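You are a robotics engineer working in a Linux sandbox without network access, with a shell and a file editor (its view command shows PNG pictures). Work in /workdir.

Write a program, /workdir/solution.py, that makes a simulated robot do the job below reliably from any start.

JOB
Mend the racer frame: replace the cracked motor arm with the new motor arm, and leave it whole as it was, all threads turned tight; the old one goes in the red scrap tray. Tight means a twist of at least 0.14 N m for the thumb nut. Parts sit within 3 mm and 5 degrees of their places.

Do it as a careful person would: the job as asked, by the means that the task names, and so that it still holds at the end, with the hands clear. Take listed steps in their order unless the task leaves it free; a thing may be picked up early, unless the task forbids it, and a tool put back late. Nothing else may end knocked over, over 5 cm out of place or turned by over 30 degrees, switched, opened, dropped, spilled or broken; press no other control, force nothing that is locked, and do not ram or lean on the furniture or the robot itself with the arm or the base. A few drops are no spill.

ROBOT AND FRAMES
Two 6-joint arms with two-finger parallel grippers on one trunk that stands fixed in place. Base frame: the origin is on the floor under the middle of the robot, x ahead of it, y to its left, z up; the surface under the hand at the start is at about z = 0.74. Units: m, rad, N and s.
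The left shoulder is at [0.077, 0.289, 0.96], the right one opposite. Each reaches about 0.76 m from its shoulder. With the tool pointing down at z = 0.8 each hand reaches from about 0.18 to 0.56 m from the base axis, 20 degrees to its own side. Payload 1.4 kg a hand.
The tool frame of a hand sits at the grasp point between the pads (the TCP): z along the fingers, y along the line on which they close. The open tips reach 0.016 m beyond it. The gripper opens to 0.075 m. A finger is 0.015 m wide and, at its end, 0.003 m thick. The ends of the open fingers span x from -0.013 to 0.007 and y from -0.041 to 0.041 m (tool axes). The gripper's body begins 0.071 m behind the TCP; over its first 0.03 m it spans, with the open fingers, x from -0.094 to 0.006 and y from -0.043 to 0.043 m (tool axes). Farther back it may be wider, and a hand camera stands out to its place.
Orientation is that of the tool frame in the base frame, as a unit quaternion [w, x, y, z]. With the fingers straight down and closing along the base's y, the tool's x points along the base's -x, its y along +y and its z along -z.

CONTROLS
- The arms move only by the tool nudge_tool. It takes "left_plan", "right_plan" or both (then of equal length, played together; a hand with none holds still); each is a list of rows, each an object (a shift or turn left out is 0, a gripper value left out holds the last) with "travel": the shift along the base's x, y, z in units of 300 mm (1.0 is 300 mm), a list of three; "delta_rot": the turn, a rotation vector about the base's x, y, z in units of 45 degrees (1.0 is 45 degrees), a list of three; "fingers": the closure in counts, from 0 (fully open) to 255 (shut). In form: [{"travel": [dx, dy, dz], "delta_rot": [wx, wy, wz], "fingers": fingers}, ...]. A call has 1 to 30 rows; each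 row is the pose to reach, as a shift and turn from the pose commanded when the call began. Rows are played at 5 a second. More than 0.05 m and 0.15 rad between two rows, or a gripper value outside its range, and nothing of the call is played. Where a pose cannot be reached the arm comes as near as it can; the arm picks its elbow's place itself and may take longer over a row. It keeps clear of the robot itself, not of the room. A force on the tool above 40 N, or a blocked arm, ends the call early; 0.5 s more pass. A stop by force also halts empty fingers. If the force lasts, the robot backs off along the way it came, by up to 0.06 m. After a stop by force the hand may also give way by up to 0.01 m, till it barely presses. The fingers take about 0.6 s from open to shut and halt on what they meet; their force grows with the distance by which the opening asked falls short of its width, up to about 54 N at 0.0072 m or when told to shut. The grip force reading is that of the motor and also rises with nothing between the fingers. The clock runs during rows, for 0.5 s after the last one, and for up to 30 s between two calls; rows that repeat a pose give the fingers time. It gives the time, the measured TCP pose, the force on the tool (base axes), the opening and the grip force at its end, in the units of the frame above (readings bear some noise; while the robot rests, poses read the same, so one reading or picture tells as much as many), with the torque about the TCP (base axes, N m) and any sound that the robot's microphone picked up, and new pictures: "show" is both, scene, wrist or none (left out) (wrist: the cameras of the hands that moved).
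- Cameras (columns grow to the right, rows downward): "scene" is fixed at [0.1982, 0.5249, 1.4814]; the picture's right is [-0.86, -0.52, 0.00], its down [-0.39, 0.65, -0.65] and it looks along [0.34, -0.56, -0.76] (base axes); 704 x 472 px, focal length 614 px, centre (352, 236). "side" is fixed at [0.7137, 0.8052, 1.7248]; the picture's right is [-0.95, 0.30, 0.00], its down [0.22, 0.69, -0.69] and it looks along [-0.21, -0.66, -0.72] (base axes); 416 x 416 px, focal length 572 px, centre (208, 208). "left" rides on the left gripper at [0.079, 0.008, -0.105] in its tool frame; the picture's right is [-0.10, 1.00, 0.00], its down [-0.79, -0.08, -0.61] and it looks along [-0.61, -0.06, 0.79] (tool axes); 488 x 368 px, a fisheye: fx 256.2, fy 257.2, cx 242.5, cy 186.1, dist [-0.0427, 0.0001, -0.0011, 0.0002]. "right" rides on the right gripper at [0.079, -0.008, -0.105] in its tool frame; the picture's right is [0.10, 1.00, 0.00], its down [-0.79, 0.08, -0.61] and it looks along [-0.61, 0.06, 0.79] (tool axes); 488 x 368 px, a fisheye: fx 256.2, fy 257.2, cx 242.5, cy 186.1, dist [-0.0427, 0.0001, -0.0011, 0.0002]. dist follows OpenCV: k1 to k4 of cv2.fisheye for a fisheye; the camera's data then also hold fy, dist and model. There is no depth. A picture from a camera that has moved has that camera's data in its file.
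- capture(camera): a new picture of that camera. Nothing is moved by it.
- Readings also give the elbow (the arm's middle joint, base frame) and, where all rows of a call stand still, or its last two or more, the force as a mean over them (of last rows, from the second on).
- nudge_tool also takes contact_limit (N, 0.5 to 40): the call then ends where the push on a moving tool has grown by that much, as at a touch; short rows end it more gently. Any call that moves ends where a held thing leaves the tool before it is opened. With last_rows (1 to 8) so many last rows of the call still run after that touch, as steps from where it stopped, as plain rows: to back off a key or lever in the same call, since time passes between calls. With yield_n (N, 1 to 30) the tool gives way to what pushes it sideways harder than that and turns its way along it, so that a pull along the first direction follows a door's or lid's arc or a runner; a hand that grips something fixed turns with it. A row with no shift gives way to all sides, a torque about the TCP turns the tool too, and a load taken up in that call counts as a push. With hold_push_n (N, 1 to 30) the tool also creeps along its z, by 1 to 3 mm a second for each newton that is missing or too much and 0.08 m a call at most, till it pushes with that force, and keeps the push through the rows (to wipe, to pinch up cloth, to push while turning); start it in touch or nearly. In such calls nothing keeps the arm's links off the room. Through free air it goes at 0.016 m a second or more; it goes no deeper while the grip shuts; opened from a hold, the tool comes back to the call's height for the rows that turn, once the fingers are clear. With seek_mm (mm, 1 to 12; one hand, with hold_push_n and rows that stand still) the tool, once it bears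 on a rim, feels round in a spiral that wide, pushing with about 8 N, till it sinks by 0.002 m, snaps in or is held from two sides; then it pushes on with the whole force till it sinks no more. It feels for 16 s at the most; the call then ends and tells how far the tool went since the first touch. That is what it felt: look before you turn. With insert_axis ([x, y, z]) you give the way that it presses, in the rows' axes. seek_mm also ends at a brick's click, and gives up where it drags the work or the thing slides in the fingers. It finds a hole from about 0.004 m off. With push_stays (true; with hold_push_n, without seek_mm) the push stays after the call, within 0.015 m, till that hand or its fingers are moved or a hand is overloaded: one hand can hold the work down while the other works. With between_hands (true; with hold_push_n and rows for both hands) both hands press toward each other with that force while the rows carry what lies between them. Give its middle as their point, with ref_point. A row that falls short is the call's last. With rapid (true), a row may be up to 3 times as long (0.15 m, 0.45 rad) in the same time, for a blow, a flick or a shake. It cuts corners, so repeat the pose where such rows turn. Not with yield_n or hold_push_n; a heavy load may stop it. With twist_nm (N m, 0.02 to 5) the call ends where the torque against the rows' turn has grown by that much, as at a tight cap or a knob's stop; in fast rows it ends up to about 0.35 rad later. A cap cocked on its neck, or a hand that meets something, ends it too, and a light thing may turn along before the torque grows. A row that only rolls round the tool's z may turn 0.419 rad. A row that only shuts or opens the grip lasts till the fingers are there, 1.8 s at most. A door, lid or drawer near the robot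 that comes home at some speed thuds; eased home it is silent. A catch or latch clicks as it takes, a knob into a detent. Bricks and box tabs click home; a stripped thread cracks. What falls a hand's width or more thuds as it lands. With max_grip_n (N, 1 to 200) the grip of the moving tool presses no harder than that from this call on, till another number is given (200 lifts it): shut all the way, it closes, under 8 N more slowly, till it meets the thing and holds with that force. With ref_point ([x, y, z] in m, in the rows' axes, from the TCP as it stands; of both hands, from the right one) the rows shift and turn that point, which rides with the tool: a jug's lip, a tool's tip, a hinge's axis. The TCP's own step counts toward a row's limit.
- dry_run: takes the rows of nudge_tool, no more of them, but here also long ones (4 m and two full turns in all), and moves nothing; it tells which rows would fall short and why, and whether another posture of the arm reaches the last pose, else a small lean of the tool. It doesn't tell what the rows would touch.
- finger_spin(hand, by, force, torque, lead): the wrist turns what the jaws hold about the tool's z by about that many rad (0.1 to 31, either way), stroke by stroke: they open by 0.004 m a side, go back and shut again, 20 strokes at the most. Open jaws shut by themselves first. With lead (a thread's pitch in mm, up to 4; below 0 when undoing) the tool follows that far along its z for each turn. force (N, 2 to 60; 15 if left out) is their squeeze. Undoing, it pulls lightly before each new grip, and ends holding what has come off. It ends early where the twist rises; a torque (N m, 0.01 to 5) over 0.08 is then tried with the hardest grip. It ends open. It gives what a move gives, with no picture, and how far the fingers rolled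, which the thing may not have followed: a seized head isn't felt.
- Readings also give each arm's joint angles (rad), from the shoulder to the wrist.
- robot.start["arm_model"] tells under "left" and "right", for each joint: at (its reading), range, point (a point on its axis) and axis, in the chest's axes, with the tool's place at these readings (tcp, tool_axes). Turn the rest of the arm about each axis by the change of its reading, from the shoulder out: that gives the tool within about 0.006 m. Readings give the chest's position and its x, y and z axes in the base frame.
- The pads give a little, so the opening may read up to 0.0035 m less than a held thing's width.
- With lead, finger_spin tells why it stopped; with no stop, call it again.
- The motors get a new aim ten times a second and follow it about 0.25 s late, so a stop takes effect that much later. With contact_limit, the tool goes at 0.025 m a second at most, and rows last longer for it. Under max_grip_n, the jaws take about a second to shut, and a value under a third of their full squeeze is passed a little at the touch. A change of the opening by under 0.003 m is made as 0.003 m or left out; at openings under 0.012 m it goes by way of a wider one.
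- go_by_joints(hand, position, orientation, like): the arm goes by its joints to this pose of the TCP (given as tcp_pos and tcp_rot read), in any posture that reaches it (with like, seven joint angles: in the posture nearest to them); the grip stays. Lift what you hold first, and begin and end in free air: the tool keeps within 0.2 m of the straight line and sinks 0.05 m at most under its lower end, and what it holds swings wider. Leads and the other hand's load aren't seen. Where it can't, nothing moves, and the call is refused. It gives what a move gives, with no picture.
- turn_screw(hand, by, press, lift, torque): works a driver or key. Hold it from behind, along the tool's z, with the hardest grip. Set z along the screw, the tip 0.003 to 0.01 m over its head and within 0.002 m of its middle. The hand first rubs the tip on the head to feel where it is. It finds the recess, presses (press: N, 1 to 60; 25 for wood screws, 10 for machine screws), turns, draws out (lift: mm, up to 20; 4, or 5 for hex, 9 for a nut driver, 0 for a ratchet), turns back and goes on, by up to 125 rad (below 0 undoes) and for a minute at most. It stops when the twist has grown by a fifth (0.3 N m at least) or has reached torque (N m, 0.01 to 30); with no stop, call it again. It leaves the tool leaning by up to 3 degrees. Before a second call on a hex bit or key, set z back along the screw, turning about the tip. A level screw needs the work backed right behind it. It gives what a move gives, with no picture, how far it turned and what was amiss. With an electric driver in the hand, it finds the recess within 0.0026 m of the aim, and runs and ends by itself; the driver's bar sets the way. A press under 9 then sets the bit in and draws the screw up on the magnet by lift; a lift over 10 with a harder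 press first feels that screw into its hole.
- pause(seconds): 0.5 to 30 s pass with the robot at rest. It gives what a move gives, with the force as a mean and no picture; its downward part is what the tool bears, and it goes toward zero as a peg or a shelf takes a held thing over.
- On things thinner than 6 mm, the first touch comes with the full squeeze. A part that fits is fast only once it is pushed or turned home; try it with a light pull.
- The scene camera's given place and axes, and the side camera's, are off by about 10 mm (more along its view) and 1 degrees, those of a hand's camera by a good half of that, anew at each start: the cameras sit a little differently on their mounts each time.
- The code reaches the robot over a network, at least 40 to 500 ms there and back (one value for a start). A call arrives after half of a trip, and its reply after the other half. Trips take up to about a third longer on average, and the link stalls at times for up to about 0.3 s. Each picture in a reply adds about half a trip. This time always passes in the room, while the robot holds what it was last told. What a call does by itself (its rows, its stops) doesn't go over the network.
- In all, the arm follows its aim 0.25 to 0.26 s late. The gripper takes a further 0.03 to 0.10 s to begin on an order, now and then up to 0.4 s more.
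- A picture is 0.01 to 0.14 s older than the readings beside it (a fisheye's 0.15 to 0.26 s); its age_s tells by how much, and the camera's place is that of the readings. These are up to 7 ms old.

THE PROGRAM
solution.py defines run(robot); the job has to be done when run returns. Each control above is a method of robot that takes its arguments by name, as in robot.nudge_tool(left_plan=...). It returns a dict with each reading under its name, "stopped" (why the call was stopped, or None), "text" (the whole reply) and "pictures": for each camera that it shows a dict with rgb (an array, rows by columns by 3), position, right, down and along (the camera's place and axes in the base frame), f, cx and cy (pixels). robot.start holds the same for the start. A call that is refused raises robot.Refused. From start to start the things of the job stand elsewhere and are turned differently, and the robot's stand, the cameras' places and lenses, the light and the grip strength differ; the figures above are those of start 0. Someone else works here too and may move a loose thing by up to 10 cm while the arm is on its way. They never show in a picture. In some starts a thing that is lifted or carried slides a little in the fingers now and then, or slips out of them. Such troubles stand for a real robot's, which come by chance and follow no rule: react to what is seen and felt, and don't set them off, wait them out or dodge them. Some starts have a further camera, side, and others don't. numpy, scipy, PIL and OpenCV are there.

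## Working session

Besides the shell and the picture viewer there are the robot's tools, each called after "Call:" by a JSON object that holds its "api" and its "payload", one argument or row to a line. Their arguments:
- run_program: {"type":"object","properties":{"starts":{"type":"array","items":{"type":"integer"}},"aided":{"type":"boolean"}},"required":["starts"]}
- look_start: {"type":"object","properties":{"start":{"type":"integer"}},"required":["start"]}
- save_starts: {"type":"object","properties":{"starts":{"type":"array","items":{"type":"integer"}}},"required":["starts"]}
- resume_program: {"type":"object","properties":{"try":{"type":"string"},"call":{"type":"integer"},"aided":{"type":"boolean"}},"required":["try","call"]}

Start 0 reads:
clock: 0.0
left_tcp_pos: [0.3173, 0.1041, 0.9677]
left_tcp_rot: [0.003, 0.003, 1.0, -0.007]
left_force: [-0.2, -0.7, -1.0]
left_torque: [-0.01, 0.05, 0.0]
left_grip_width: 0.075
left_gripper_force: 0.1
left_joint angles: [0.572, 0.326, 0.0, 1.492, 1.312, 1.562, 0.569]
left_elbow: [0.1479, 0.2428, 1.21]
right_tcp_pos: [0.3062, -0.1319, 0.9677]
right_tcp_rot: [0.002, -0.003, 1.0, 0.006]
right_force: [0.2, -1.1, -0.1]
right_torque: [-0.01, 0.0, 0.01]
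right_grip_width: 0.075
right_gripper_force: 0.0
right_joint angles: [0.522, 0.234, 0.0, 1.611, 1.288, 1.56, 0.517]
right_elbow: [0.13, -0.2599, 1.217]
chest position: [-0.0002, -0.0001, 0.9602]
chest axes: [[1.0, -0.0002, 0.0], [0.0002, 1.0, 0.0], [0.0, 0.0, 1.0]]
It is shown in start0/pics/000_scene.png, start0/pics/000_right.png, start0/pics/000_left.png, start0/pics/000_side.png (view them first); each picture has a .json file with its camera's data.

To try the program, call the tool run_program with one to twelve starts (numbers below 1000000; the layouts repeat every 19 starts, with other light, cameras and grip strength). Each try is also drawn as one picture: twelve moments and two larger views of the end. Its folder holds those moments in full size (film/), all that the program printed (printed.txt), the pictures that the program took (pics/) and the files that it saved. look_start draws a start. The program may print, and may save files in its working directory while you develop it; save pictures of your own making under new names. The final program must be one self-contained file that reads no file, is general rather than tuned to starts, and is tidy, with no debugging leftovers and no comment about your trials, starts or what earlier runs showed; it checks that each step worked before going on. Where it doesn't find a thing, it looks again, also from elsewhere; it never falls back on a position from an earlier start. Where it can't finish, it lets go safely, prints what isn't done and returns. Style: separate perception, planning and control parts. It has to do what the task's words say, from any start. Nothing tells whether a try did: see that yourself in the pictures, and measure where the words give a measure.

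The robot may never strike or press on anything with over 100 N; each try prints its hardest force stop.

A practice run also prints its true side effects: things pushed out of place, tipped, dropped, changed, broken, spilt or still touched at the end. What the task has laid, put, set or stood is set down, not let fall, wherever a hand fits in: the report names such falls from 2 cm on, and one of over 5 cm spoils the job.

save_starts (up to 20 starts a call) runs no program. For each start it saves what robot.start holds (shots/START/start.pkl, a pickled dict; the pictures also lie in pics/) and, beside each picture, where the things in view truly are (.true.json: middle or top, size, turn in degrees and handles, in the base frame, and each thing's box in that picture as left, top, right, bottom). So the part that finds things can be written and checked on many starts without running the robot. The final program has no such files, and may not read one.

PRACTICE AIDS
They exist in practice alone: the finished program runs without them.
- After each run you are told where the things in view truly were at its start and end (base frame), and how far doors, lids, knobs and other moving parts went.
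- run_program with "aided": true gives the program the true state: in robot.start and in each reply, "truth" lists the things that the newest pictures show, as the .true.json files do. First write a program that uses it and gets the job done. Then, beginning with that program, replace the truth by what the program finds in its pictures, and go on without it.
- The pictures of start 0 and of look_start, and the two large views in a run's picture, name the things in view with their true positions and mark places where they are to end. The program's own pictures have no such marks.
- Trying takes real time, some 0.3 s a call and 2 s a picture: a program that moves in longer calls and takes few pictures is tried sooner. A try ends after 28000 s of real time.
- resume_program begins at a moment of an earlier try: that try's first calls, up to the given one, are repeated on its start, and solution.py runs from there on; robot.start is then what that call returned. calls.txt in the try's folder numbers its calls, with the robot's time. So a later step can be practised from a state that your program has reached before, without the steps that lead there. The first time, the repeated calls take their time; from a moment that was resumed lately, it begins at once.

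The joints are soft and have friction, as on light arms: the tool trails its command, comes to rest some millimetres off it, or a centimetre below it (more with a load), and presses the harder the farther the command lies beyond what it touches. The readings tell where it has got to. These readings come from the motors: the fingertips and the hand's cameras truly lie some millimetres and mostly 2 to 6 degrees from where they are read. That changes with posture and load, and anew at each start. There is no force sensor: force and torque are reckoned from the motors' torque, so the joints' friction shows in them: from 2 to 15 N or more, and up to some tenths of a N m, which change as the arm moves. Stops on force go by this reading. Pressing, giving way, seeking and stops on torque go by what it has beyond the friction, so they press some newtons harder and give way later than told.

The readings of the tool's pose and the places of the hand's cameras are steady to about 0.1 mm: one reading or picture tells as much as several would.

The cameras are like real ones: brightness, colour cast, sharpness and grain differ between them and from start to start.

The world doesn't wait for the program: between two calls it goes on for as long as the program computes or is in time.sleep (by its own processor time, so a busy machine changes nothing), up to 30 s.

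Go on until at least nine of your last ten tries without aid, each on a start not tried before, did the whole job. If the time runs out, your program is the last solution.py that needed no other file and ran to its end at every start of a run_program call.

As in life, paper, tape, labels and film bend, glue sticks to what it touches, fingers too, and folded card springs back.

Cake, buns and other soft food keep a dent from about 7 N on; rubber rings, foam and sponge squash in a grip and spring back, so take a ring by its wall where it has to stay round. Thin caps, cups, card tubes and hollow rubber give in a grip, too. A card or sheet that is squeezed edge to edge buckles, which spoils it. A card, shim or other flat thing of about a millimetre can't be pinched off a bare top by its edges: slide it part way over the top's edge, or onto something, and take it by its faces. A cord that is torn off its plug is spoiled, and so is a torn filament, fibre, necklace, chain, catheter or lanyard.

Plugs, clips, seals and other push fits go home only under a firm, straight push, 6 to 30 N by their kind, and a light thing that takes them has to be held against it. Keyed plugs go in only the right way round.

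```bash
cd /workdir; ls -laR . | head -50; cat start0/pics/*.json; nproc; free -g; python3 -V
```

```text
.:
total 16
drwxr-xr-x  4 agent agent 4096 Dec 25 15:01 .
drwxr-xr-x 22 root  root  4096 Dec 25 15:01 ..
drwxr-xr-x  2 agent agent 4096 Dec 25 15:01 pics
drwxr-xr-x  3 agent agent 4096 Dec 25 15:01 start0

./pics:
total 8
drwxr-xr-x 2 agent agent 4096 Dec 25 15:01 .
drwxr-xr-x 4 agent agent 4096 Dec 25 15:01 ..

./start0:
total 12
drwxr-xr-x 3 agent agent 4096 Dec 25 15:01 .
drwxr-xr-x 4 agent agent 4096 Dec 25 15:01 ..
drwxr-xr-x 2 agent agent 4096 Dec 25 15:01 pics

./start0/pics:
total 1204
drwxr-xr-x 2 agent agent   4096 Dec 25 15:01 .
drwxr-xr-x 3 agent agent   4096 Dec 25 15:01 ..
-rw-r--r-- 1 agent agent    277 Jan  1  1970 000_left.json
-rw-r--r-- 1 agent agent 266417 Jan  1  1970 000_left.png
-rw-r--r-- 1 agent agent    274 Jan  1  1970 000_right.json
-rw-r--r-- 1 agent agent 210952 Jan  1  1970 000_right.png
-rw-r--r-- 1 agent agent    198 Jan  1  1970 000_scene.json
-rw-r--r-- 1 agent agent 473662 Jan  1  1970 000_scene.png
-rw-r--r-- 1 agent agent    195 Jan  1  1970 000_side.json
-rw-r--r-- 1 agent agent 249494 Jan  1  1970 000_side.png
{"position": [0.2382, 0.1133, 1.0721], "right": [0.1032, 0.9946, -0.0132], "down": [0.7846, -0.0732, 0.6157], "along": [0.6113, -0.0739, -0.7878], "f": 256.2, "cx": 242.5, "cy": 186.1, "fy": 257.2, "dist": [-0.0427, 0.0001, -0.0011, 0.0002], "model": "fisheye", "age_s": 0.195}{"position": [0.2261, -0.1414, 1.0722], "right": [-0.1006, 0.9948, 0.0131], "down": [0.7861, 0.0714, 0.614], "along": [0.6099, 0.072, -0.7892], "f": 256.2, "cx": 242.5, "cy": 186.1, "fy": 257.2, "dist": [-0.0427, 0.0001, -0.0011, 0.0002], "model": "fisheye", "age_s": 0.172}{"position": [0.1982, 0.5249, 1.4814], "right": [-0.8565, -0.5162, 0.0], "down":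 [-0.3916, 0.6497, -0.6516], "along": [0.3363, -0.558, -0.7586], "f": 613.8, "cx": 352.0, "cy": 236.0, "age_s": 0.128}{"position": [0.7137, 0.8052, 1.7248], "right": [-0.9539, 0.3, 0.0], "down": [0.2169, 0.6896, -0.6909], "along": [-0.2073, -0.6591, -0.7229], "f": 571.5, "cx": 208.0, "cy": 208.0, "age_s": 0.107}2
               total        used        free      shared  buff/cache   available
Mem:               3           0           3           0           0           3
Swap:              0           0           0
Python 3.13.15
```

View /workdir/start0/pics/000_scene.png

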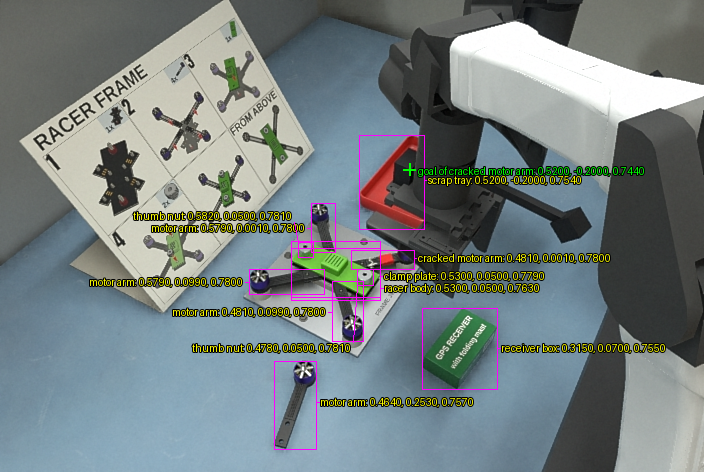

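View /workdir/start0/pics/000_right.png

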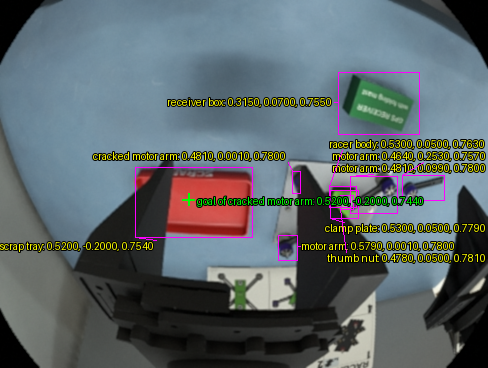

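View /workdir/start0/pics/000_left.png

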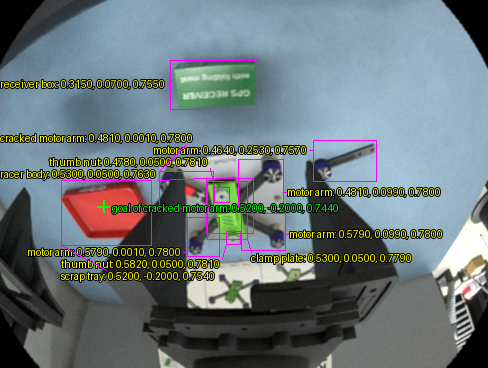

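View /workdir/start0/pics/000_side.png

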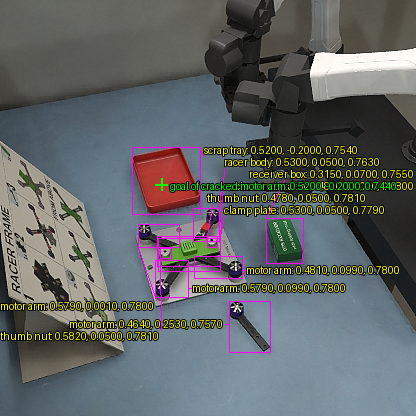

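Call:
{"api": "save_starts", "payload": {
  "starts": [0,1,2,3,4,5,6,7,8,9,10,11,12,13,14,15,16,17,18]
}}

```text
shots/0: start.pkl, pics/000_scene.true.json, pics/000_right.true.json, pics/000_left.true.json, pics/000_side.true.json
shots/1: start.pkl, pics/000_scene.true.json, pics/000_right.true.json, pics/000_left.true.json, pics/000_side.true.json
shots/2: start.pkl, pics/000_scene.true.json, pics/000_right.true.json, pics/000_left.true.json, pics/000_side.true.json
shots/3: start.pkl, pics/000_scene.true.json, pics/000_right.true.json, pics/000_left.true.json, pics/000_side.true.json
shots/4: start.pkl, pics/000_scene.true.json, pics/000_right.true.json, pics/000_left.true.json, pics/000_side.true.json
shots/5: start.pkl, pics/000_scene.true.json, pics/000_right.true.json, pics/000_left.true.json, pics/000_side.true.json
shots/6: start.pkl, pics/000_scene.true.json, pics/000_right.true.json, pics/000_left.true.json, pics/000_side.true.json
shots/7: start.pkl, pics/000_scene.true.json, pics/000_right.true.json, pics/000_left.true.json, pics/000_side.true.json
shots/8: start.pkl, pics/000_scene.true.json, pics/000_right.true.json, pics/000_left.true.json, pics/000_side.true.json
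shots/9: start.pkl, pics/000_scene.true.json, pics/000_right.true.json, pics/000_left.true.json, pics/000_side.true.json
shots/10: start.pkl, pics/000_scene.true.json, pics/000_right.true.json, pics/000_left.true.json, pics/000_side.true.json
shots/11: start.pkl, pics/000_scene.true.json, pics/000_right.true.json, pics/000_left.true.json, pics/000_side.true.json
shots/12: start.pkl, pics/000_scene.true.json, pics/000_right.true.json, pics/000_left.true.json, pics/000_side.true.json
shots/13: start.pkl, pics/000_scene.true.json, pics/000_right.true.json, pics/000_left.true.json, pics/000_side.true.json
shots/14: start.pkl, pics/000_scene.true.json, pics/000_right.true.json, pics/000_left.true.json, pics/000_side.true.json
shots/15: start.pkl, pics/000_scene.true.json, pics/000_right.true.json, pics/000_left.true.json, pics/000_side.true.json
shots/16: start.pkl, pics/000_scene.true.json, pics/000_right.true.json, pics/000_left.true.json, pics/000_side.true.json
shots/17: start.pkl, pics/000_scene.true.json, pics/000_right.true.json, pics/000_left.true.json, pics/000_side.true.json
shots/18: start.pkl, pics/000_scene.true.json, pics/000_right.true.json, pics/000_left.true.json, pics/000_side.true.json
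```

```bash
cd /workdir; ls shots/0/pics shots/1/pics; cat shots/0/pics/000_scene.true.json; echo; python3 -c "
import pickle,pprint
s=pickle.load(open('shots/0/start.pkl','rb'))
for k,v in s.items():
    if k=='pictures':
        for c,p in v.items(): print(c,{a:(b if a!='rgb' else b.shape) for a,b in p.items()})
    else: print(k, repr(v))
"; pip list 2>/dev/null
```

```text
shots/0/pics:
000_left.json
000_left.png
000_left.true.json
000_right.json
000_right.png
000_right.true.json
000_scene.json
000_scene.png
000_scene.true.json
000_side.json
000_side.png
000_side.true.json

shots/1/pics:
000_left.json
000_left.png
000_left.true.json
000_right.json
000_right.png
000_right.true.json
000_scene.json
000_scene.png
000_scene.true.json
000_side.json
000_side.png
000_side.true.json
{"time_s": 0.0, "things": [{"name": "motor arm", "centre": [0.579, 0.001, 0.78], "size": [0.115, 0.03, 0.035], "yaw": -45.0, "tilt": 0, "foot_top_z": [0.763, 0.798], "box": [311, 203, 335, 252]}, {"name": "motor arm", "centre": [0.579, 0.099, 0.78], "size": [0.115, 0.03, 0.035], "yaw": 45.0, "tilt": 0, "foot_top_z": [0.763, 0.798], "box": [249, 269, 324, 294]}, {"name": "motor arm", "centre": [0.481, 0.099, 0.78], "size": [0.115, 0.03, 0.035], "yaw": 135.0, "tilt": 0, "foot_top_z": [0.763, 0.798], "box": [332, 281, 363, 341]}, {"name": "motor arm", "centre": [0.464, 0.253, 0.757], "size": [0.115, 0.03, 0.035], "yaw": -74.0, "tilt": 0, "foot_top_z": [0.74, 0.775], "box": [274, 361, 316, 449]}, {"name": "clamp plate", "centre": [0.53, 0.05, 0.779], "size": [0.044, 0.13, 0.02], "yaw": -90.0, "tilt": 0, "foot_top_z": [0.769, 0.789], "box": [291, 241, 380, 297]}, {"name": "thumb nut", "centre": [0.478, 0.05, 0.781], "size": [0.022, 0.022, 0.016], "yaw": -90.0, "tilt": 0, "foot_top_z": [0.773, 0.789],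 "box": [357, 269, 373, 285]}, {"name": "thumb nut", "centre": [0.582, 0.05, 0.781], "size": [0.022, 0.022, 0.016], "yaw": -90.0, "tilt": 0, "foot_top_z": [0.773, 0.789], "box": [298, 242, 313, 257]}, {"name": "cracked motor arm", "centre": [0.481, 0.001, 0.78], "size": [0.115, 0.03, 0.035], "yaw": -135.0, "tilt": 0, "foot_top_z": [0.763, 0.798], "box": [351, 250, 414, 269]}, {"name": "red scrap tray", "top": [0.52, -0.2, 0.744], "size": [0.176, 0.116], "yaw": -90.0}, {"name": "receiver box", "centre": [0.315, 0.07, 0.755], "size": [0.1, 0.055, 0.03], "yaw": -96.0, "tilt": 0, "foot_top_z": [0.74, 0.77], "box": [422, 308, 497, 389]}, {"name": "racer body", "centre": [0.53, 0.05, 0.763], "size": [0.082, 0.13, 0.034], "yaw": -90.0, "tilt": 0, "foot_top_z": [0.746, 0.78], "box": [291, 248, 380, 300]}, {"name": "scrap tray", "centre": [0.52, -0.2, 0.754], "size": [0.19, 0.13, 0.028], "yaw": -90.0, "tilt": 0, "foot_top_z": [0.74, 0.768], "box": [359, 135, 424, 229]}]}
stopped None
text 'clock: 0.0\nleft_tcp_pos: [0.3173, 0.1041, 0.9677]\nleft_tcp_rot: [0.003, 0.003, 1.0, -0.007]\nleft_force: [-0.2, -0.7, -1.0]\nleft_torque: [-0.01, 0.05, 0.0]\nleft_grip_width: 0.075\nleft_gripper_force: 0.1\nleft_joint angles: [0.572, 0.326, 0.0, 1.492, 1.312, 1.562, 0.569]\nleft_elbow: [0.1479, 0.2428, 1.21]\nright_tcp_pos: [0.3062, -0.1319, 0.9677]\nright_tcp_rot: [0.002, -0.003, 1.0, 0.006]\nright_force: [0.2, -1.1, -0.1]\nright_torque: [-0.01, 0.0, 0.01]\nright_grip_width: 0.075\nright_gripper_force: 0.0\nright_joint angles: [0.522, 0.234, 0.0, 1.611, 1.288, 1.56, 0.517]\nright_elbow: [0.13, -0.2599, 1.217]\nchest position: [-0.0002, -0.0001, 0.9602]\nchest axes: [[1.0, -0.0002, 0.0], [0.0002, 1.0, 0.0], [0.0, 0.0, 1.0]]'
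clock 0.0
left_tcp_pos [0.3173, 0.1041, 0.9677]
left_tcp_rot [0.003, 0.003, 1.0, -0.007]
left_force [-0.2, -0.7, -1.0]
left_torque [-0.01, 0.05, 0.0]
left_grip_width 0.075
left_gripper_force 0.1
left_joint angles [0.572, 0.326, 0.0, 1.492, 1.312, 1.562, 0.569]
left_elbow [0.1479, 0.2428, 1.21]
right_tcp_pos [0.3062, -0.1319, 0.9677]
right_tcp_rot [0.002, -0.003, 1.0, 0.006]
right_force [0.2, -1.1, -0.1]
right_torque [-0.01, 0.0, 0.01]
right_grip_width 0.075
right_gripper_force 0.0
right_joint angles [0.522, 0.234, 0.0, 1.611, 1.288, 1.56, 0.517]
right_elbow [0.13, -0.2599, 1.217]
chest position [-0.0002, -0.0001, 0.9602]
chest axes [[1.0, -0.0002, 0.0], [0.0002, 1.0, 0.0], [0.0, 0.0, 1.0]]
scene {'position': array([0.1982, 0.5249, 1.4814]), 'right': array([-0.8565, -0.5162,  0.    ]), 'down': array([-0.3916,  0.6497, -0.6516]), 'along': array([ 0.3363, -0.558 , -0.7586]), 'f': 613.8, 'cx': 352.0, 'cy': 236.0, 'age_s': 0.128, 'rgb': (472, 704, 3)}
right {'position': array([ 0.2261, -0.1414,  1.0722]), 'right': array([-0.1006,  0.9948,  0.0131]), 'down': array([0.7861, 0.0714, 0.614 ]), 'along': array([ 0.6099,  0.072 , -0.7892]), 'f': 256.2, 'cx': 242.5, 'cy': 186.1, 'fy': 257.2, 'dist': array([-0.0427,  0.0001, -0.0011,  0.0002]), 'model': 'fisheye', 'age_s': 0.172, 'rgb': (368, 488, 3)}
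left {'position': array([0.2382, 0.1133, 1.0721]), 'right': array([ 0.1032,  0.9946, -0.0132]), 'down': array([ 0.7846, -0.0732,  0.6157]), 'along': array([ 0.6113, -0.0739, -0.7878]), 'f': 256.2, 'cx': 242.5, 'cy': 186.1, 'fy': 257.2, 'dist': array([-0.0427,  0.0001, -0.0011,  0.0002]), 'model': 'fisheye', 'age_s': 0.195, 'rgb': (368, 488, 3)}
side {'position': array([0.7137, 0.8052, 1.7248]), 'right': array([-0.9539,  0.3   ,  0.    ]), 'down': array([ 0.2169,  0.6896, -0.6909]), 'along': array([-0.2073, -0.6591, -0.7229]), 'f': 571.5, 'cx': 208.0, 'cy': 208.0, 'age_s': 0.107, 'rgb': (416, 416, 3)}
arm_model {'left': {'at': [0.57264, 0.3255, 0.0, 1.49243, 1.31196, 1.56207, 0.56828], 'range': [[-2.58309, 3.01942], [-1.53589, 2.05949], [0.0, 0.0], [0.03491, 3.05433], [-1.53589, 1.53589], [0.03491, 3.10669], [-2.05949, 2.05949]], 'point': [[0.06, 0.3, -0.0409], [0.0768, 0.2891, 0.0], [0.0768, 0.2891, 0.0], [0.1478, 0.2434, 0.2501], [0.3598, 0.1067, 0.2483], [0.3937, 0.0848, 0.1748], [0.3607, 0.1058, 0.1391]], 'axis': [[0.0, 0.0, -1.0], [0.5419, 0.8404, 0.0], [0.0, 0.0, 0.0], [0.5419, 0.8404, 0.0], [0.5419, 0.8404, 0.0], [0.8404, -0.5419, 0.0117], [-0.0051, 0.0136, 0.9999]], 'slides': [False, False, False, False, False, False, False], 'tcp': [0.3173, 0.1042, 0.0078], 'tool_axes': [[-1.0, 0.0043, -0.0052], [0.0044, 0.9999, -0.0136], [0.0051, -0.0136, -0.9999]]}, 'right': {'at': [0.52098, 0.2344, 0.0, 1.61059, 1.28735, 1.5612, 0.51627], 'range': [[-2.58309, 3.01942], [-1.53589, 2.05949], [0.0, 0.0], [0.03491, 3.05433], [-1.53589, 1.53589], [0.03491, 3.10669], [-2.05949, 2.05949]], 'point': [[0.06, -0.3, -0.0409], [0.0773, -0.29, 0.0], [0.0773, -0.29, 0.0], [0.1305, -0.2595, 0.2568], [0.3492, -0.134, 0.2482], [0.384, -0.114, 0.1746], [0.3499, -0.1332, 0.1389]], 'axis': [[0.0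, 0.0, 1.0], [-0.4978, 0.8673, 0.0], [0.0, 0.0, 0.0], [-0.4978, 0.8673, 0.0], [-0.4978, 0.8673, 0.0], [-0.8673, -0.4977, -0.0093], [0.0032, 0.013, -0.9999]], 'slides': [False, False, False, False, False, False, False], 'tcp': [0.3063, -0.1318, 0.0078], 'tool_axes': [[-1.0, -0.0047, -0.0033], [-0.0047, 0.9999, 0.0129], [0.0032, 0.013, -0.9999]]}}
```

```bash
cd /workdir; python3 -c "
import json,pickle
for s in range(19):
    t=json.load(open(f'shots/{s}/pics/000_scene.true.json'))['things']
    st=pickle.load(open(f'shots/{s}/start.pkl','rb'))
    print('START',s, list(st['pictures']), st['left_tcp_pos'],st['right_tcp_pos'],st['chest position'], st['pictures']['scene']['position'], st['pictures']['scene']['f'])
    for x in t:
        if x['name']=='red scrap tray': continue
        print('   ',x['name'],x.get('centre',x.get('top')),x['size'],x['yaw'],x.get('foot_top_z'))
"; python3 -c "
import cv2,numpy,scipy,PIL;print(cv2.__version__,numpy.__version__,scipy.__version__,PIL.__version__)"; python3 -c "import matplotlib"; python3 -c "import torch"; python3 -c "import sklearn"; which gcc g++
```

```text
START 0 ['scene', 'right', 'left', 'side'] [0.3173, 0.1041, 0.9677] [0.3062, -0.1319, 0.9677] [-0.0002, -0.0001, 0.9602] [0.1982 0.5249 1.4814] 613.8
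    motor arm [0.579, 0.001, 0.78] [0.115, 0.03, 0.035] -45.0 [0.763, 0.798]
    motor arm [0.579, 0.099, 0.78] [0.115, 0.03, 0.035] 45.0 [0.763, 0.798]
    motor arm [0.481, 0.099, 0.78] [0.115, 0.03, 0.035] 135.0 [0.763, 0.798]
    motor arm [0.464, 0.253, 0.757] [0.115, 0.03, 0.035] -74.0 [0.74, 0.775]
    clamp plate [0.53, 0.05, 0.779] [0.044, 0.13, 0.02] -90.0 [0.769, 0.789]
    thumb nut [0.478, 0.05, 0.781] [0.022, 0.022, 0.016] -90.0 [0.773, 0.789]
    thumb nut [0.582, 0.05, 0.781] [0.022, 0.022, 0.016] -90.0 [0.773, 0.789]
    cracked motor arm [0.481, 0.001, 0.78] [0.115, 0.03, 0.035] -135.0 [0.763, 0.798]
    receiver box [0.315, 0.07, 0.755] [0.1, 0.055, 0.03] -96.0 [0.74, 0.77]
    racer body [0.53, 0.05, 0.763] [0.082, 0.13, 0.034] -90.0 [0.746, 0.78]
    scrap tray [0.52, -0.2, 0.754] [0.19, 0.13, 0.028] -90.0 [0.74, 0.768]
START 1 ['scene', 'right', 'left', 'side'] [0.3467, 0.2816, 0.9679] [0.2746, -0.0249, 0.9691] [0.0001, 0.0003, 0.9601] [ 0.799  -0.3678  1.5352] 565.1
    motor arm [0.529, 0.101, 0.78] [0.115, 0.03, 0.035] -45.0 [0.763, 0.798]
    motor arm [0.529, 0.199, 0.78] [0.115, 0.03, 0.035] 45.0 [0.763, 0.798]
    motor arm [0.431, 0.199, 0.78] [0.115, 0.03, 0.035] 135.0 [0.763, 0.798]
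    motor arm [0.431, 0.402, 0.757] [0.115, 0.03, 0.035] -18.0 [0.74, 0.775]
    clamp plate [0.48, 0.15, 0.779] [0.044, 0.13, 0.02] -90.0 [0.769, 0.789]
    thumb nut [0.428, 0.15, 0.781] [0.022, 0.022, 0.016] -90.0 [0.773, 0.789]
    thumb nut [0.532, 0.15, 0.781] [0.022, 0.022, 0.016] -90.0 [0.773, 0.789]
    cracked motor arm [0.431, 0.101, 0.78] [0.115, 0.03, 0.035] -135.0 [0.763, 0.798]
    receiver box [0.265, 0.17, 0.755] [0.1, 0.055, 0.03] -96.0 [0.74, 0.77]
    racer body [0.48, 0.15, 0.763] [0.082, 0.13, 0.034] -90.0 [0.746, 0.78]
    scrap tray [0.47, -0.1, 0.754] [0.19, 0.13, 0.028] -90.0 [0.74, 0.768]
START 2 ['scene', 'right', 'left', 'side'] [0.321, 0.2342, 0.9672] [0.2626, -0.0809, 0.9977] [0.0001, 0.0001, 0.96] [0.2736 0.7206 1.473 ] 487.2
    motor arm [0.579, 0.101, 0.78] [0.115, 0.03, 0.035] -45.0 [0.763, 0.798]
    motor arm [0.579, 0.199, 0.78] [0.115, 0.03, 0.035] 45.0 [0.763, 0.798]
    motor arm [0.481, 0.199, 0.78] [0.115, 0.03, 0.035] 135.0 [0.763, 0.798]
    motor arm [0.444, 0.423, 0.757] [0.115, 0.03, 0.035] -127.0 [0.74, 0.775]
    clamp plate [0.53, 0.15, 0.779] [0.044, 0.13, 0.02] -90.0 [0.769, 0.789]
    thumb nut [0.478, 0.15, 0.781] [0.022, 0.022, 0.016] -90.0 [0.773, 0.789]
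    thumb nut [0.582, 0.15, 0.781] [0.022, 0.022, 0.016] -90.0 [0.773, 0.789]
    cracked motor arm [0.481, 0.101, 0.78] [0.115, 0.03, 0.035] -135.0 [0.763, 0.798]
    receiver box [0.315, 0.17, 0.755] [0.1, 0.055, 0.03] -96.0 [0.74, 0.77]
    racer body [0.53, 0.15, 0.763] [0.082, 0.13, 0.034] -90.0 [0.746, 0.78]
    scrap tray [0.52, -0.1, 0.754] [0.19, 0.13, 0.028] -90.0 [0.74, 0.768]
START 3 ['scene', 'right', 'left', 'side'] [0.3, 0.2584, 0.9667] [0.2639, -0.0788, 0.9979] [0.0, 0.0003, 0.96] [ 0.2885 -0.3759  1.5363] 570.0
    motor arm [0.529, 0.101, 0.78] [0.115, 0.03, 0.035] -45.0 [0.763, 0.798]
    motor arm [0.529, 0.199, 0.78] [0.115, 0.03, 0.035] 45.0 [0.763, 0.798]
    motor arm [0.431, 0.199, 0.78] [0.115, 0.03, 0.035] 135.0 [0.763, 0.798]
    motor arm [0.515, 0.344, 0.757] [0.115, 0.03, 0.035] -107.0 [0.74, 0.775]
    clamp plate [0.48, 0.15, 0.779] [0.044, 0.13, 0.02] -90.0 [0.769, 0.789]
    thumb nut [0.428, 0.15, 0.781] [0.022, 0.022, 0.016] -90.0 [0.773, 0.789]
    thumb nut [0.532, 0.15, 0.781] [0.022, 0.022, 0.016] -90.0 [0.773, 0.789]
    cracked motor arm [0.431, 0.101, 0.78] [0.115, 0.03, 0.035] -135.0 [0.763, 0.798]
    receiver box [0.265, 0.17, 0.755] [0.1, 0.055, 0.03] -96.0 [0.74, 0.77]
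    racer body [0.48, 0.15, 0.763] [0.082, 0.13, 0.034] -90.0 [0.746, 0.78]
    scrap tray [0.47, -0.1, 0.754] [0.19, 0.13, 0.028] -90.0 [0.74, 0.768]
START 4 ['scene', 'right', 'left', 'side'] [0.324, 0.2279, 0.9664] [0.2689, -0.051, 0.9681] [0.0, -0.0, 0.96] [0.3346 0.7534 1.4836] 569.2
    motor arm [0.579, 0.101, 0.78] [0.115, 0.03, 0.035] -45.0 [0.763, 0.798]
    motor arm [0.579, 0.199, 0.78] [0.115, 0.03, 0.035] 45.0 [0.763, 0.798]
    motor arm [0.481, 0.199, 0.78] [0.115, 0.03, 0.035] 135.0 [0.763, 0.798]
    motor arm [0.514, 0.387, 0.757] [0.115, 0.03, 0.035] 166.0 [0.74, 0.775]
    clamp plate [0.53, 0.15, 0.779] [0.044, 0.13, 0.02] -90.0 [0.769, 0.789]
    thumb nut [0.478, 0.15, 0.781] [0.022, 0.022, 0.016] -90.0 [0.773, 0.789]
    thumb nut [0.582, 0.15, 0.781] [0.022, 0.022, 0.016] -90.0 [0.773, 0.789]
    cracked motor arm [0.481, 0.101, 0.78] [0.115, 0.03, 0.035] -135.0 [0.763, 0.798]
    receiver box [0.315, 0.17, 0.755] [0.1, 0.055, 0.03] -96.0 [0.74, 0.77]
    racer body [0.53, 0.15, 0.763] [0.082, 0.13, 0.034] -90.0 [0.746, 0.78]
    scrap tray [0.52, -0.1, 0.754] [0.19, 0.13, 0.028] -90.0 [0.74, 0.768]
START 5 ['scene', 'right', 'left', 'side'] [0.3098, 0.2491, 0.9672] [0.269, -0.0561, 0.9679] [-0.0001, 0.0, 0.96] [0.3242 0.7321 1.4662] 489.3
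    motor arm [0.579, 0.101, 0.78] [0.115, 0.03, 0.035] -45.0 [0.763, 0.798]
    motor arm [0.579, 0.199, 0.78] [0.115, 0.03, 0.035] 45.0 [0.763, 0.798]
    motor arm [0.481, 0.199, 0.78] [0.115, 0.03, 0.035] 135.0 [0.763, 0.798]
    motor arm [0.444, 0.439, 0.757] [0.115, 0.03, 0.035] -8.0 [0.74, 0.775]
    clamp plate [0.53, 0.15, 0.779] [0.044, 0.13, 0.02] -90.0 [0.769, 0.789]
    thumb nut [0.478, 0.15, 0.781] [0.022, 0.022, 0.016] -90.0 [0.773, 0.789]
    thumb nut [0.582, 0.15, 0.781] [0.022, 0.022, 0.016] -90.0 [0.773, 0.789]
    cracked motor arm [0.481, 0.101, 0.78] [0.115, 0.03, 0.035] -135.0 [0.763, 0.798]
    receiver box [0.315, 0.17, 0.755] [0.1, 0.055, 0.03] -96.0 [0.74, 0.77]
    racer body [0.53, 0.15, 0.763] [0.082, 0.13, 0.034] -90.0 [0.746, 0.78]
    scrap tray [0.52, -0.1, 0.754] [0.19, 0.13, 0.028] -90.0 [0.74, 0.768]
START 6 ['scene', 'right', 'left', 'side'] [0.336, 0.2131, 0.9673] [0.3167, -0.1035, 0.9681] [0.0, -0.0001, 0.9599] [ 1.1294 -0.2437  1.8206] 648.4
    motor arm [0.529, 0.051, 0.78] [0.115, 0.03, 0.035] -45.0 [0.763, 0.798]
    motor arm [0.529, 0.149, 0.78] [0.115, 0.03, 0.035] 45.0 [0.763, 0.798]
    motor arm [0.431, 0.149, 0.78] [0.115, 0.03, 0.035] 135.0 [0.763, 0.798]
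    motor arm [0.506, 0.385, 0.757] [0.115, 0.03, 0.035] 104.0 [0.74, 0.775]
    clamp plate [0.48, 0.1, 0.779] [0.044, 0.13, 0.02] -90.0 [0.769, 0.789]
    thumb nut [0.428, 0.1, 0.781] [0.022, 0.022, 0.016] -90.0 [0.773, 0.789]
    thumb nut [0.532, 0.1, 0.781] [0.022, 0.022, 0.016] -90.0 [0.773, 0.789]
    cracked motor arm [0.431, 0.051, 0.78] [0.115, 0.03, 0.035] -135.0 [0.763, 0.798]
    receiver box [0.265, 0.12, 0.755] [0.1, 0.055, 0.03] -96.0 [0.74, 0.77]
    scrap tray [0.47, -0.15, 0.754] [0.19, 0.13, 0.028] -90.0 [0.74, 0.768]
    racer body [0.48, 0.1, 0.763] [0.082, 0.13, 0.034] -90.0 [0.746, 0.78]
START 7 ['scene', 'right', 'left', 'side'] [0.2935, 0.1573, 0.9672] [0.3088, -0.1332, 0.9677] [-0.0, 0.0001, 0.9598] [ 0.9281 -0.3206  1.5686] 589.9
    motor arm [0.579, 0.001, 0.78] [0.115, 0.03, 0.035] -45.0 [0.763, 0.798]
    motor arm [0.579, 0.099, 0.78] [0.115, 0.03, 0.035] 45.0 [0.763, 0.798]
    motor arm [0.481, 0.099, 0.78] [0.115, 0.03, 0.035] 135.0 [0.763, 0.798]
    motor arm [0.538, 0.241, 0.757] [0.115, 0.03, 0.035] 44.0 [0.74, 0.775]
    clamp plate [0.53, 0.05, 0.779] [0.044, 0.13, 0.02] -90.0 [0.769, 0.789]
    thumb nut [0.478, 0.05, 0.781] [0.022, 0.022, 0.016] -90.0 [0.773, 0.789]
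    thumb nut [0.582, 0.05, 0.781] [0.022, 0.022, 0.016] -90.0 [0.773, 0.789]
    cracked motor arm [0.481, 0.001, 0.78] [0.115, 0.03, 0.035] -135.0 [0.763, 0.798]
    receiver box [0.315, 0.07, 0.755] [0.1, 0.055, 0.03] -96.0 [0.74, 0.77]
    scrap tray [0.52, -0.2, 0.754] [0.19, 0.13, 0.028] -90.0 [0.74, 0.768]
    racer body [0.53, 0.05, 0.763] [0.082, 0.13, 0.034] -90.0 [0.746, 0.78]
START 8 ['scene', 'right', 'left', 'side'] [0.3175, 0.1048, 0.9677] [0.252, -0.1035, 1.0131] [-0.0002, 0.0001, 0.96] [0.2832 0.6267 1.433 ] 505.1
    motor arm [0.579, 0.001, 0.78] [0.115, 0.03, 0.035] -45.0 [0.763, 0.798]
    motor arm [0.579, 0.099, 0.78] [0.115, 0.03, 0.035] 45.0 [0.763, 0.798]
    motor arm [0.481, 0.099, 0.78] [0.115, 0.03, 0.035] 135.0 [0.763, 0.798]
    motor arm [0.437, 0.292, 0.757] [0.115, 0.03, 0.035] -145.0 [0.74, 0.775]
    clamp plate [0.53, 0.05, 0.779] [0.044, 0.13, 0.02] -90.0 [0.769, 0.789]
    thumb nut [0.478, 0.05, 0.781] [0.022, 0.022, 0.016] -90.0 [0.773, 0.789]
    thumb nut [0.582, 0.05, 0.781] [0.022, 0.022, 0.016] -90.0 [0.773, 0.789]
    cracked motor arm [0.481, 0.001, 0.78] [0.115, 0.03, 0.035] -135.0 [0.763, 0.798]
    receiver box [0.315, 0.07, 0.755] [0.1, 0.055, 0.03] -96.0 [0.74, 0.77]
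    racer body [0.53, 0.05, 0.763] [0.082, 0.13, 0.034] -90.0 [0.746, 0.78]
    scrap tray [0.52, -0.2, 0.754] [0.19, 0.13, 0.028] -90.0 [0.74, 0.768]
START 9 ['scene', 'right', 'left', 'side'] [0.2763, 0.281, 0.9664] [0.2741, -0.0248, 0.9674] [0.0001, -0.0, 0.9599] [ 0.7798 -0.2795  1.4756] 540.8
    motor arm [0.529, 0.151, 0.78] [0.115, 0.03, 0.035] -45.0 [0.763, 0.798]
    motor arm [0.529, 0.249, 0.78] [0.115, 0.03, 0.035] 45.0 [0.763, 0.798]
    motor arm [0.431, 0.249, 0.78] [0.115, 0.03, 0.035] 135.0 [0.763, 0.798]
    motor arm [0.417, 0.37, 0.757] [0.115, 0.03, 0.035] -22.0 [0.74, 0.775]
    clamp plate [0.48, 0.2, 0.779] [0.044, 0.13, 0.02] -90.0 [0.769, 0.789]
    thumb nut [0.428, 0.2, 0.781] [0.022, 0.022, 0.016] -90.0 [0.773, 0.789]
    thumb nut [0.532, 0.2, 0.781] [0.022, 0.022, 0.016] -90.0 [0.773, 0.789]
    cracked motor arm [0.431, 0.151, 0.78] [0.115, 0.03, 0.035] -135.0 [0.763, 0.798]
    receiver box [0.265, 0.22, 0.755] [0.1, 0.055, 0.03] -96.0 [0.74, 0.77]
    scrap tray [0.47, -0.05, 0.754] [0.19, 0.13, 0.028] -90.0 [0.74, 0.768]
    racer body [0.48, 0.2, 0.763] [0.082, 0.13, 0.034] -90.0 [0.746, 0.78]
START 10 ['scene', 'right', 'left', 'side'] [0.3007, 0.1458, 1.0103] [0.2958, -0.1546, 1.0212] [0.0002, -0.0001, 0.9601] [0.2457 0.6464 1.4616] 547.0
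    motor arm [0.529, 0.001, 0.78] [0.115, 0.03, 0.035] -45.0 [0.763, 0.798]
    motor arm [0.529, 0.099, 0.78] [0.115, 0.03, 0.035] 45.0 [0.763, 0.798]
    motor arm [0.431, 0.099, 0.78] [0.115, 0.03, 0.035] 135.0 [0.763, 0.798]
    motor arm [0.246, 0.276, 0.757] [0.115, 0.03, 0.035] 63.0 [0.74, 0.775]
    clamp plate [0.48, 0.05, 0.779] [0.044, 0.13, 0.02] -90.0 [0.769, 0.789]
    thumb nut [0.428, 0.05, 0.781] [0.022, 0.022, 0.016] -90.0 [0.773, 0.789]
    thumb nut [0.532, 0.05, 0.781] [0.022, 0.022, 0.016] -90.0 [0.773, 0.789]
    cracked motor arm [0.431, 0.001, 0.78] [0.115, 0.03, 0.035] -135.0 [0.763, 0.798]
    receiver box [0.265, 0.07, 0.755] [0.1, 0.055, 0.03] -96.0 [0.74, 0.77]
    racer body [0.48, 0.05, 0.763] [0.082, 0.13, 0.034] -90.0 [0.746, 0.78]
    scrap tray [0.47, -0.2, 0.754] [0.19, 0.13, 0.028] -90.0 [0.74, 0.768]
START 11 ['scene', 'right', 'left', 'side'] [0.334, 0.2093, 0.9673] [0.3184, -0.1, 0.9681] [0.0, 0.0, 0.9598] [ 0.9306 -0.3103  1.4835] 510.9
    motor arm [0.579, 0.051, 0.78] [0.115, 0.03, 0.035] -45.0 [0.763, 0.798]
    motor arm [0.579, 0.149, 0.78] [0.115, 0.03, 0.035] 45.0 [0.763, 0.798]
    motor arm [0.481, 0.149, 0.78] [0.115, 0.03, 0.035] 135.0 [0.763, 0.798]
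    motor arm [0.41, 0.352, 0.757] [0.115, 0.03, 0.035] -131.0 [0.74, 0.775]
    clamp plate [0.53, 0.1, 0.779] [0.044, 0.13, 0.02] -90.0 [0.769, 0.789]
    thumb nut [0.478, 0.1, 0.781] [0.022, 0.022, 0.016] -90.0 [0.773, 0.789]
    thumb nut [0.582, 0.1, 0.781] [0.022, 0.022, 0.016] -90.0 [0.773, 0.789]
    cracked motor arm [0.481, 0.051, 0.78] [0.115, 0.03, 0.035] -135.0 [0.763, 0.798]
    receiver box [0.315, 0.12, 0.755] [0.1, 0.055, 0.03] -96.0 [0.74, 0.77]
    scrap tray [0.52, -0.15, 0.754] [0.19, 0.13, 0.028] -90.0 [0.74, 0.768]
    racer body [0.53, 0.1, 0.763] [0.082, 0.13, 0.034] -90.0 [0.746, 0.78]
START 12 ['scene', 'right', 'left', 'side'] [0.2979, 0.15, 0.9946] [0.3215, -0.0887, 0.9683] [-0.0, 0.0001, 0.9599] [-0.1294  0.9284  1.4997] 648.4
    motor arm [0.529, 0.051, 0.78] [0.115, 0.03, 0.035] -45.0 [0.763, 0.798]
    motor arm [0.529, 0.149, 0.78] [0.115, 0.03, 0.035] 45.0 [0.763, 0.798]
    motor arm [0.431, 0.149, 0.78] [0.115, 0.03, 0.035] 135.0 [0.763, 0.798]
    motor arm [0.313, 0.333, 0.757] [0.115, 0.03, 0.035] 179.0 [0.74, 0.775]
    clamp plate [0.48, 0.1, 0.779] [0.044, 0.13, 0.02] -90.0 [0.769, 0.789]
    thumb nut [0.428, 0.1, 0.781] [0.022, 0.022, 0.016] -90.0 [0.773, 0.789]
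    thumb nut [0.532, 0.1, 0.781] [0.022, 0.022, 0.016] -90.0 [0.773, 0.789]
    cracked motor arm [0.431, 0.051, 0.78] [0.115, 0.03, 0.035] -135.0 [0.763, 0.798]
    receiver box [0.265, 0.12, 0.755] [0.1, 0.055, 0.03] -96.0 [0.74, 0.77]
    scrap tray [0.47, -0.15, 0.754] [0.19, 0.13, 0.028] -90.0 [0.74, 0.768]
    racer body [0.48, 0.1, 0.763] [0.082, 0.13, 0.034] -90.0 [0.746, 0.78]
START 13 ['scene', 'right', 'left', 'side'] [0.3416, 0.1931, 0.9671] [0.3237, -0.09, 0.9677] [-0.0001, -0.0, 0.9601] [0.3754 1.0372 1.7197] 648.4
    motor arm [0.579, 0.051, 0.78] [0.115, 0.03, 0.035] -45.0 [0.763, 0.798]
    motor arm [0.579, 0.149, 0.78] [0.115, 0.03, 0.035] 45.0 [0.763, 0.798]
    motor arm [0.481, 0.149, 0.78] [0.115, 0.03, 0.035] 135.0 [0.763, 0.798]
    motor arm [0.511, 0.445, 0.757] [0.115, 0.03, 0.035] -68.0 [0.74, 0.775]
    clamp plate [0.53, 0.1, 0.779] [0.044, 0.13, 0.02] -90.0 [0.769, 0.789]
    thumb nut [0.478, 0.1, 0.781] [0.022, 0.022, 0.016] -90.0 [0.773, 0.789]
    thumb nut [0.582, 0.1, 0.781] [0.022, 0.022, 0.016] -90.0 [0.773, 0.789]
    cracked motor arm [0.481, 0.051, 0.78] [0.115, 0.03, 0.035] -135.0 [0.763, 0.798]
    receiver box [0.315, 0.12, 0.755] [0.1, 0.055, 0.03] -96.0 [0.74, 0.77]
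    racer body [0.53, 0.1, 0.763] [0.082, 0.13, 0.034] -90.0 [0.746, 0.78]
    scrap tray [0.52, -0.15, 0.754] [0.19, 0.13, 0.028] -90.0 [0.74, 0.768]
START 14 ['scene', 'right', 'left', 'side'] [0.3294, 0.2979, 1.0034] [0.2731, -0.0045, 0.9684] [0.0001, 0.0, 0.96] [0.8919 0.2523 1.5473] 637.1
    motor arm [0.529, 0.151, 0.78] [0.115, 0.03, 0.035] -45.0 [0.763, 0.798]
    motor arm [0.529, 0.249, 0.78] [0.115, 0.03, 0.035] 45.0 [0.763, 0.798]
    motor arm [0.431, 0.249, 0.78] [0.115, 0.03, 0.035] 135.0 [0.763, 0.798]
    motor arm [0.441, 0.393, 0.757] [0.115, 0.03, 0.035] 116.0 [0.74, 0.775]
    clamp plate [0.48, 0.2, 0.779] [0.044, 0.13, 0.02] -90.0 [0.769, 0.789]
    thumb nut [0.428, 0.2, 0.781] [0.022, 0.022, 0.016] -90.0 [0.773, 0.789]
    thumb nut [0.532, 0.2, 0.781] [0.022, 0.022, 0.016] -90.0 [0.773, 0.789]
    cracked motor arm [0.431, 0.151, 0.78] [0.115, 0.03, 0.035] -135.0 [0.763, 0.798]
    receiver box [0.265, 0.22, 0.755] [0.1, 0.055, 0.03] -96.0 [0.74, 0.77]
    scrap tray [0.47, -0.05, 0.754] [0.19, 0.13, 0.028] -90.0 [0.74, 0.768]
    racer body [0.48, 0.2, 0.763] [0.082, 0.13, 0.034] -90.0 [0.746, 0.78]
    leaflet [0.694, 0.191, 0.873] [0.42, 0.193, 0.265] -89.0 [0.74, 1.005]
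START 15 ['scene', 'right', 'left', 'side'] [0.348, 0.2666, 0.9676] [0.2678, -0.0475, 0.9677] [0.0, -0.0, 0.96] [0.0946 1.0157 1.5345] 648.4
    motor arm [0.529, 0.101, 0.78] [0.115, 0.03, 0.035] -45.0 [0.763, 0.798]
    motor arm [0.529, 0.199, 0.78] [0.115, 0.03, 0.035] 45.0 [0.763, 0.798]
    motor arm [0.431, 0.199, 0.78] [0.115, 0.03, 0.035] 135.0 [0.763, 0.798]
    motor arm [0.512, 0.337, 0.757] [0.115, 0.03, 0.035] -53.0 [0.74, 0.775]
    clamp plate [0.48, 0.15, 0.779] [0.044, 0.13, 0.02] -90.0 [0.769, 0.789]
    thumb nut [0.428, 0.15, 0.781] [0.022, 0.022, 0.016] -90.0 [0.773, 0.789]
    thumb nut [0.532, 0.15, 0.781] [0.022, 0.022, 0.016] -90.0 [0.773, 0.789]
    cracked motor arm [0.431, 0.101, 0.78] [0.115, 0.03, 0.035] -135.0 [0.763, 0.798]
    receiver box [0.265, 0.17, 0.755] [0.1, 0.055, 0.03] -96.0 [0.74, 0.77]
    racer body [0.48, 0.15, 0.763] [0.082, 0.13, 0.034] -90.0 [0.746, 0.78]
    scrap tray [0.47, -0.1, 0.754] [0.19, 0.13, 0.028] -90.0 [0.74, 0.768]
START 16 ['scene', 'right', 'left', 'side'] [0.2932, 0.1647, 1.0065] [0.317, -0.1083, 0.9889] [0.0001, 0.0, 0.9599] [0.1308 0.9672 1.4959] 648.4
    motor arm [0.529, 0.001, 0.78] [0.115, 0.03, 0.035] -45.0 [0.763, 0.798]
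    motor arm [0.529, 0.099, 0.78] [0.115, 0.03, 0.035] 45.0 [0.763, 0.798]
    motor arm [0.431, 0.099, 0.78] [0.115, 0.03, 0.035] 135.0 [0.763, 0.798]
    motor arm [0.537, 0.252, 0.757] [0.115, 0.03, 0.035] -112.0 [0.74, 0.775]
    clamp plate [0.48, 0.05, 0.779] [0.044, 0.13, 0.02] -90.0 [0.769, 0.789]
    thumb nut [0.428, 0.05, 0.781] [0.022, 0.022, 0.016] -90.0 [0.773, 0.789]
    thumb nut [0.532, 0.05, 0.781] [0.022, 0.022, 0.016] -90.0 [0.773, 0.789]
    cracked motor arm [0.431, 0.001, 0.78] [0.115, 0.03, 0.035] -135.0 [0.763, 0.798]
    receiver box [0.265, 0.07, 0.755] [0.1, 0.055, 0.03] -96.0 [0.74, 0.77]
    scrap tray [0.47, -0.2, 0.754] [0.19, 0.13, 0.028] -90.0 [0.74, 0.768]
    racer body [0.48, 0.05, 0.763] [0.082, 0.13, 0.034] -90.0 [0.746, 0.78]
START 17 ['scene', 'right', 'left', 'side'] [0.3368, 0.2099, 0.9673] [0.2669, -0.0653, 1.0065] [-0.0002, -0.0001, 0.9601] [ 0.8734 -0.4041  1.4271] 550.2
    motor arm [0.579, 0.051, 0.78] [0.115, 0.03, 0.035] -45.0 [0.763, 0.798]
    motor arm [0.579, 0.149, 0.78] [0.115, 0.03, 0.035] 45.0 [0.763, 0.798]
    motor arm [0.481, 0.149, 0.78] [0.115, 0.03, 0.035] 135.0 [0.763, 0.798]
    motor arm [0.454, 0.282, 0.757] [0.115, 0.03, 0.035] 148.0 [0.74, 0.775]
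    clamp plate [0.53, 0.1, 0.779] [0.044, 0.13, 0.02] -90.0 [0.769, 0.789]
    thumb nut [0.478, 0.1, 0.781] [0.022, 0.022, 0.016] -90.0 [0.773, 0.789]
    thumb nut [0.582, 0.1, 0.781] [0.022, 0.022, 0.016] -90.0 [0.773, 0.789]
    cracked motor arm [0.481, 0.051, 0.78] [0.115, 0.03, 0.035] -135.0 [0.763, 0.798]
    receiver box [0.315, 0.12, 0.755] [0.1, 0.055, 0.03] -96.0 [0.74, 0.77]
    racer body [0.53, 0.1, 0.763] [0.082, 0.13, 0.034] -90.0 [0.746, 0.78]
    scrap tray [0.52, -0.15, 0.754] [0.19, 0.13, 0.028] -90.0 [0.74, 0.768]
START 18 ['scene', 'right', 'left', 'side'] [0.2611, 0.4666, 0.9649] [0.3088, -0.127, 0.9677] [0.0001, 0.0001, 0.9599] [0.9193 0.5373 1.4856] 567.1
    motor arm [0.529, 0.001, 0.78] [0.115, 0.03, 0.035] -45.0 [0.763, 0.798]
    motor arm [0.529, 0.099, 0.78] [0.115, 0.03, 0.035] 45.0 [0.763, 0.798]
    motor arm [0.431, 0.099, 0.78] [0.115, 0.03, 0.035] 135.0 [0.763, 0.798]
    motor arm [0.566, 0.369, 0.757] [0.115, 0.03, 0.035] -124.0 [0.74, 0.775]
    clamp plate [0.48, 0.05, 0.779] [0.044, 0.13, 0.02] -90.0 [0.769, 0.789]
    thumb nut [0.428, 0.05, 0.781] [0.022, 0.022, 0.016] -90.0 [0.773, 0.789]
    thumb nut [0.532, 0.05, 0.781] [0.022, 0.022, 0.016] -90.0 [0.773, 0.789]
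    cracked motor arm [0.431, 0.001, 0.78] [0.115, 0.03, 0.035] -135.0 [0.763, 0.798]
    scrap tray [0.47, -0.2, 0.754] [0.19, 0.13, 0.028] -90.0 [0.74, 0.768]
    receiver box [0.265, 0.07, 0.755] [0.1, 0.055, 0.03] -96.0 [0.74, 0.77]
    racer body [0.48, 0.05, 0.763] [0.082, 0.13, 0.034] -90.0 [0.746, 0.78]
4.12.0 2.3.5 1.16.1 12.3.0Traceback (most recent call last):
  File "<string>", line 1, in <module>
    import matplotlib
ModuleNotFoundError: No module named 'matplotlib'
Traceback (most recent call last):
  File "<string>", line 1, in <module>
    import torch
ModuleNotFoundError: No module named 'torch'
Traceback (most recent call last):
  File "<string>", line 1, in <module>
    import sklearn
ModuleNotFoundError: No module named 'sklearn'
which: no gcc in (/usr/local/sbin:/usr/local/bin:/usr/sbin:/usr/bin:/sbin:/bin)
which: no g++ in (/usr/local/sbin:/usr/local/bin:/usr/sbin:/usr/bin:/sbin:/bin)
```

```bash
cd /workdir; mkdir -p v; python3 -c "
import cv2,numpy as np
ims=[cv2.imread(f'shots/{s}/pics/000_scene.png') for s in range(19)]
print([i.shape for i in ims])
ims=[cv2.resize(i,(704,472)) for i in ims]
for k in range(3):
    a=ims[1+k*6:7+k*6]
    cv2.imwrite(f'v/sc{k}.png',np.vstack([np.hstack(a[0:2]),np.hstack(a[2:4]),np.hstack(a[4:6])]))
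i=ims[0]
cv2.imwrite('v/z0.png',cv2.resize(i[180:460,220:460],None,fx=4,fy=4,interpolation=cv2.INTER_CUBIC))
cv2.imwrite('v/z1.png',cv2.resize(i[0:320,10:330],None,fx=4,fy=4,interpolation=cv2.INTER_CUBIC))
"
```

```text
[(472, 704, 3), (472, 704, 3), (472, 704, 3), (472, 704, 3), (472, 704, 3), (472, 704, 3), (472, 704, 3), (472, 704, 3), (472, 704, 3), (472, 704, 3), (472, 704, 3), (472, 704, 3), (472, 704, 3), (472, 704, 3), (472, 704, 3), (472, 704, 3), (472, 704, 3), (472, 704, 3), (472, 704, 3)]
```

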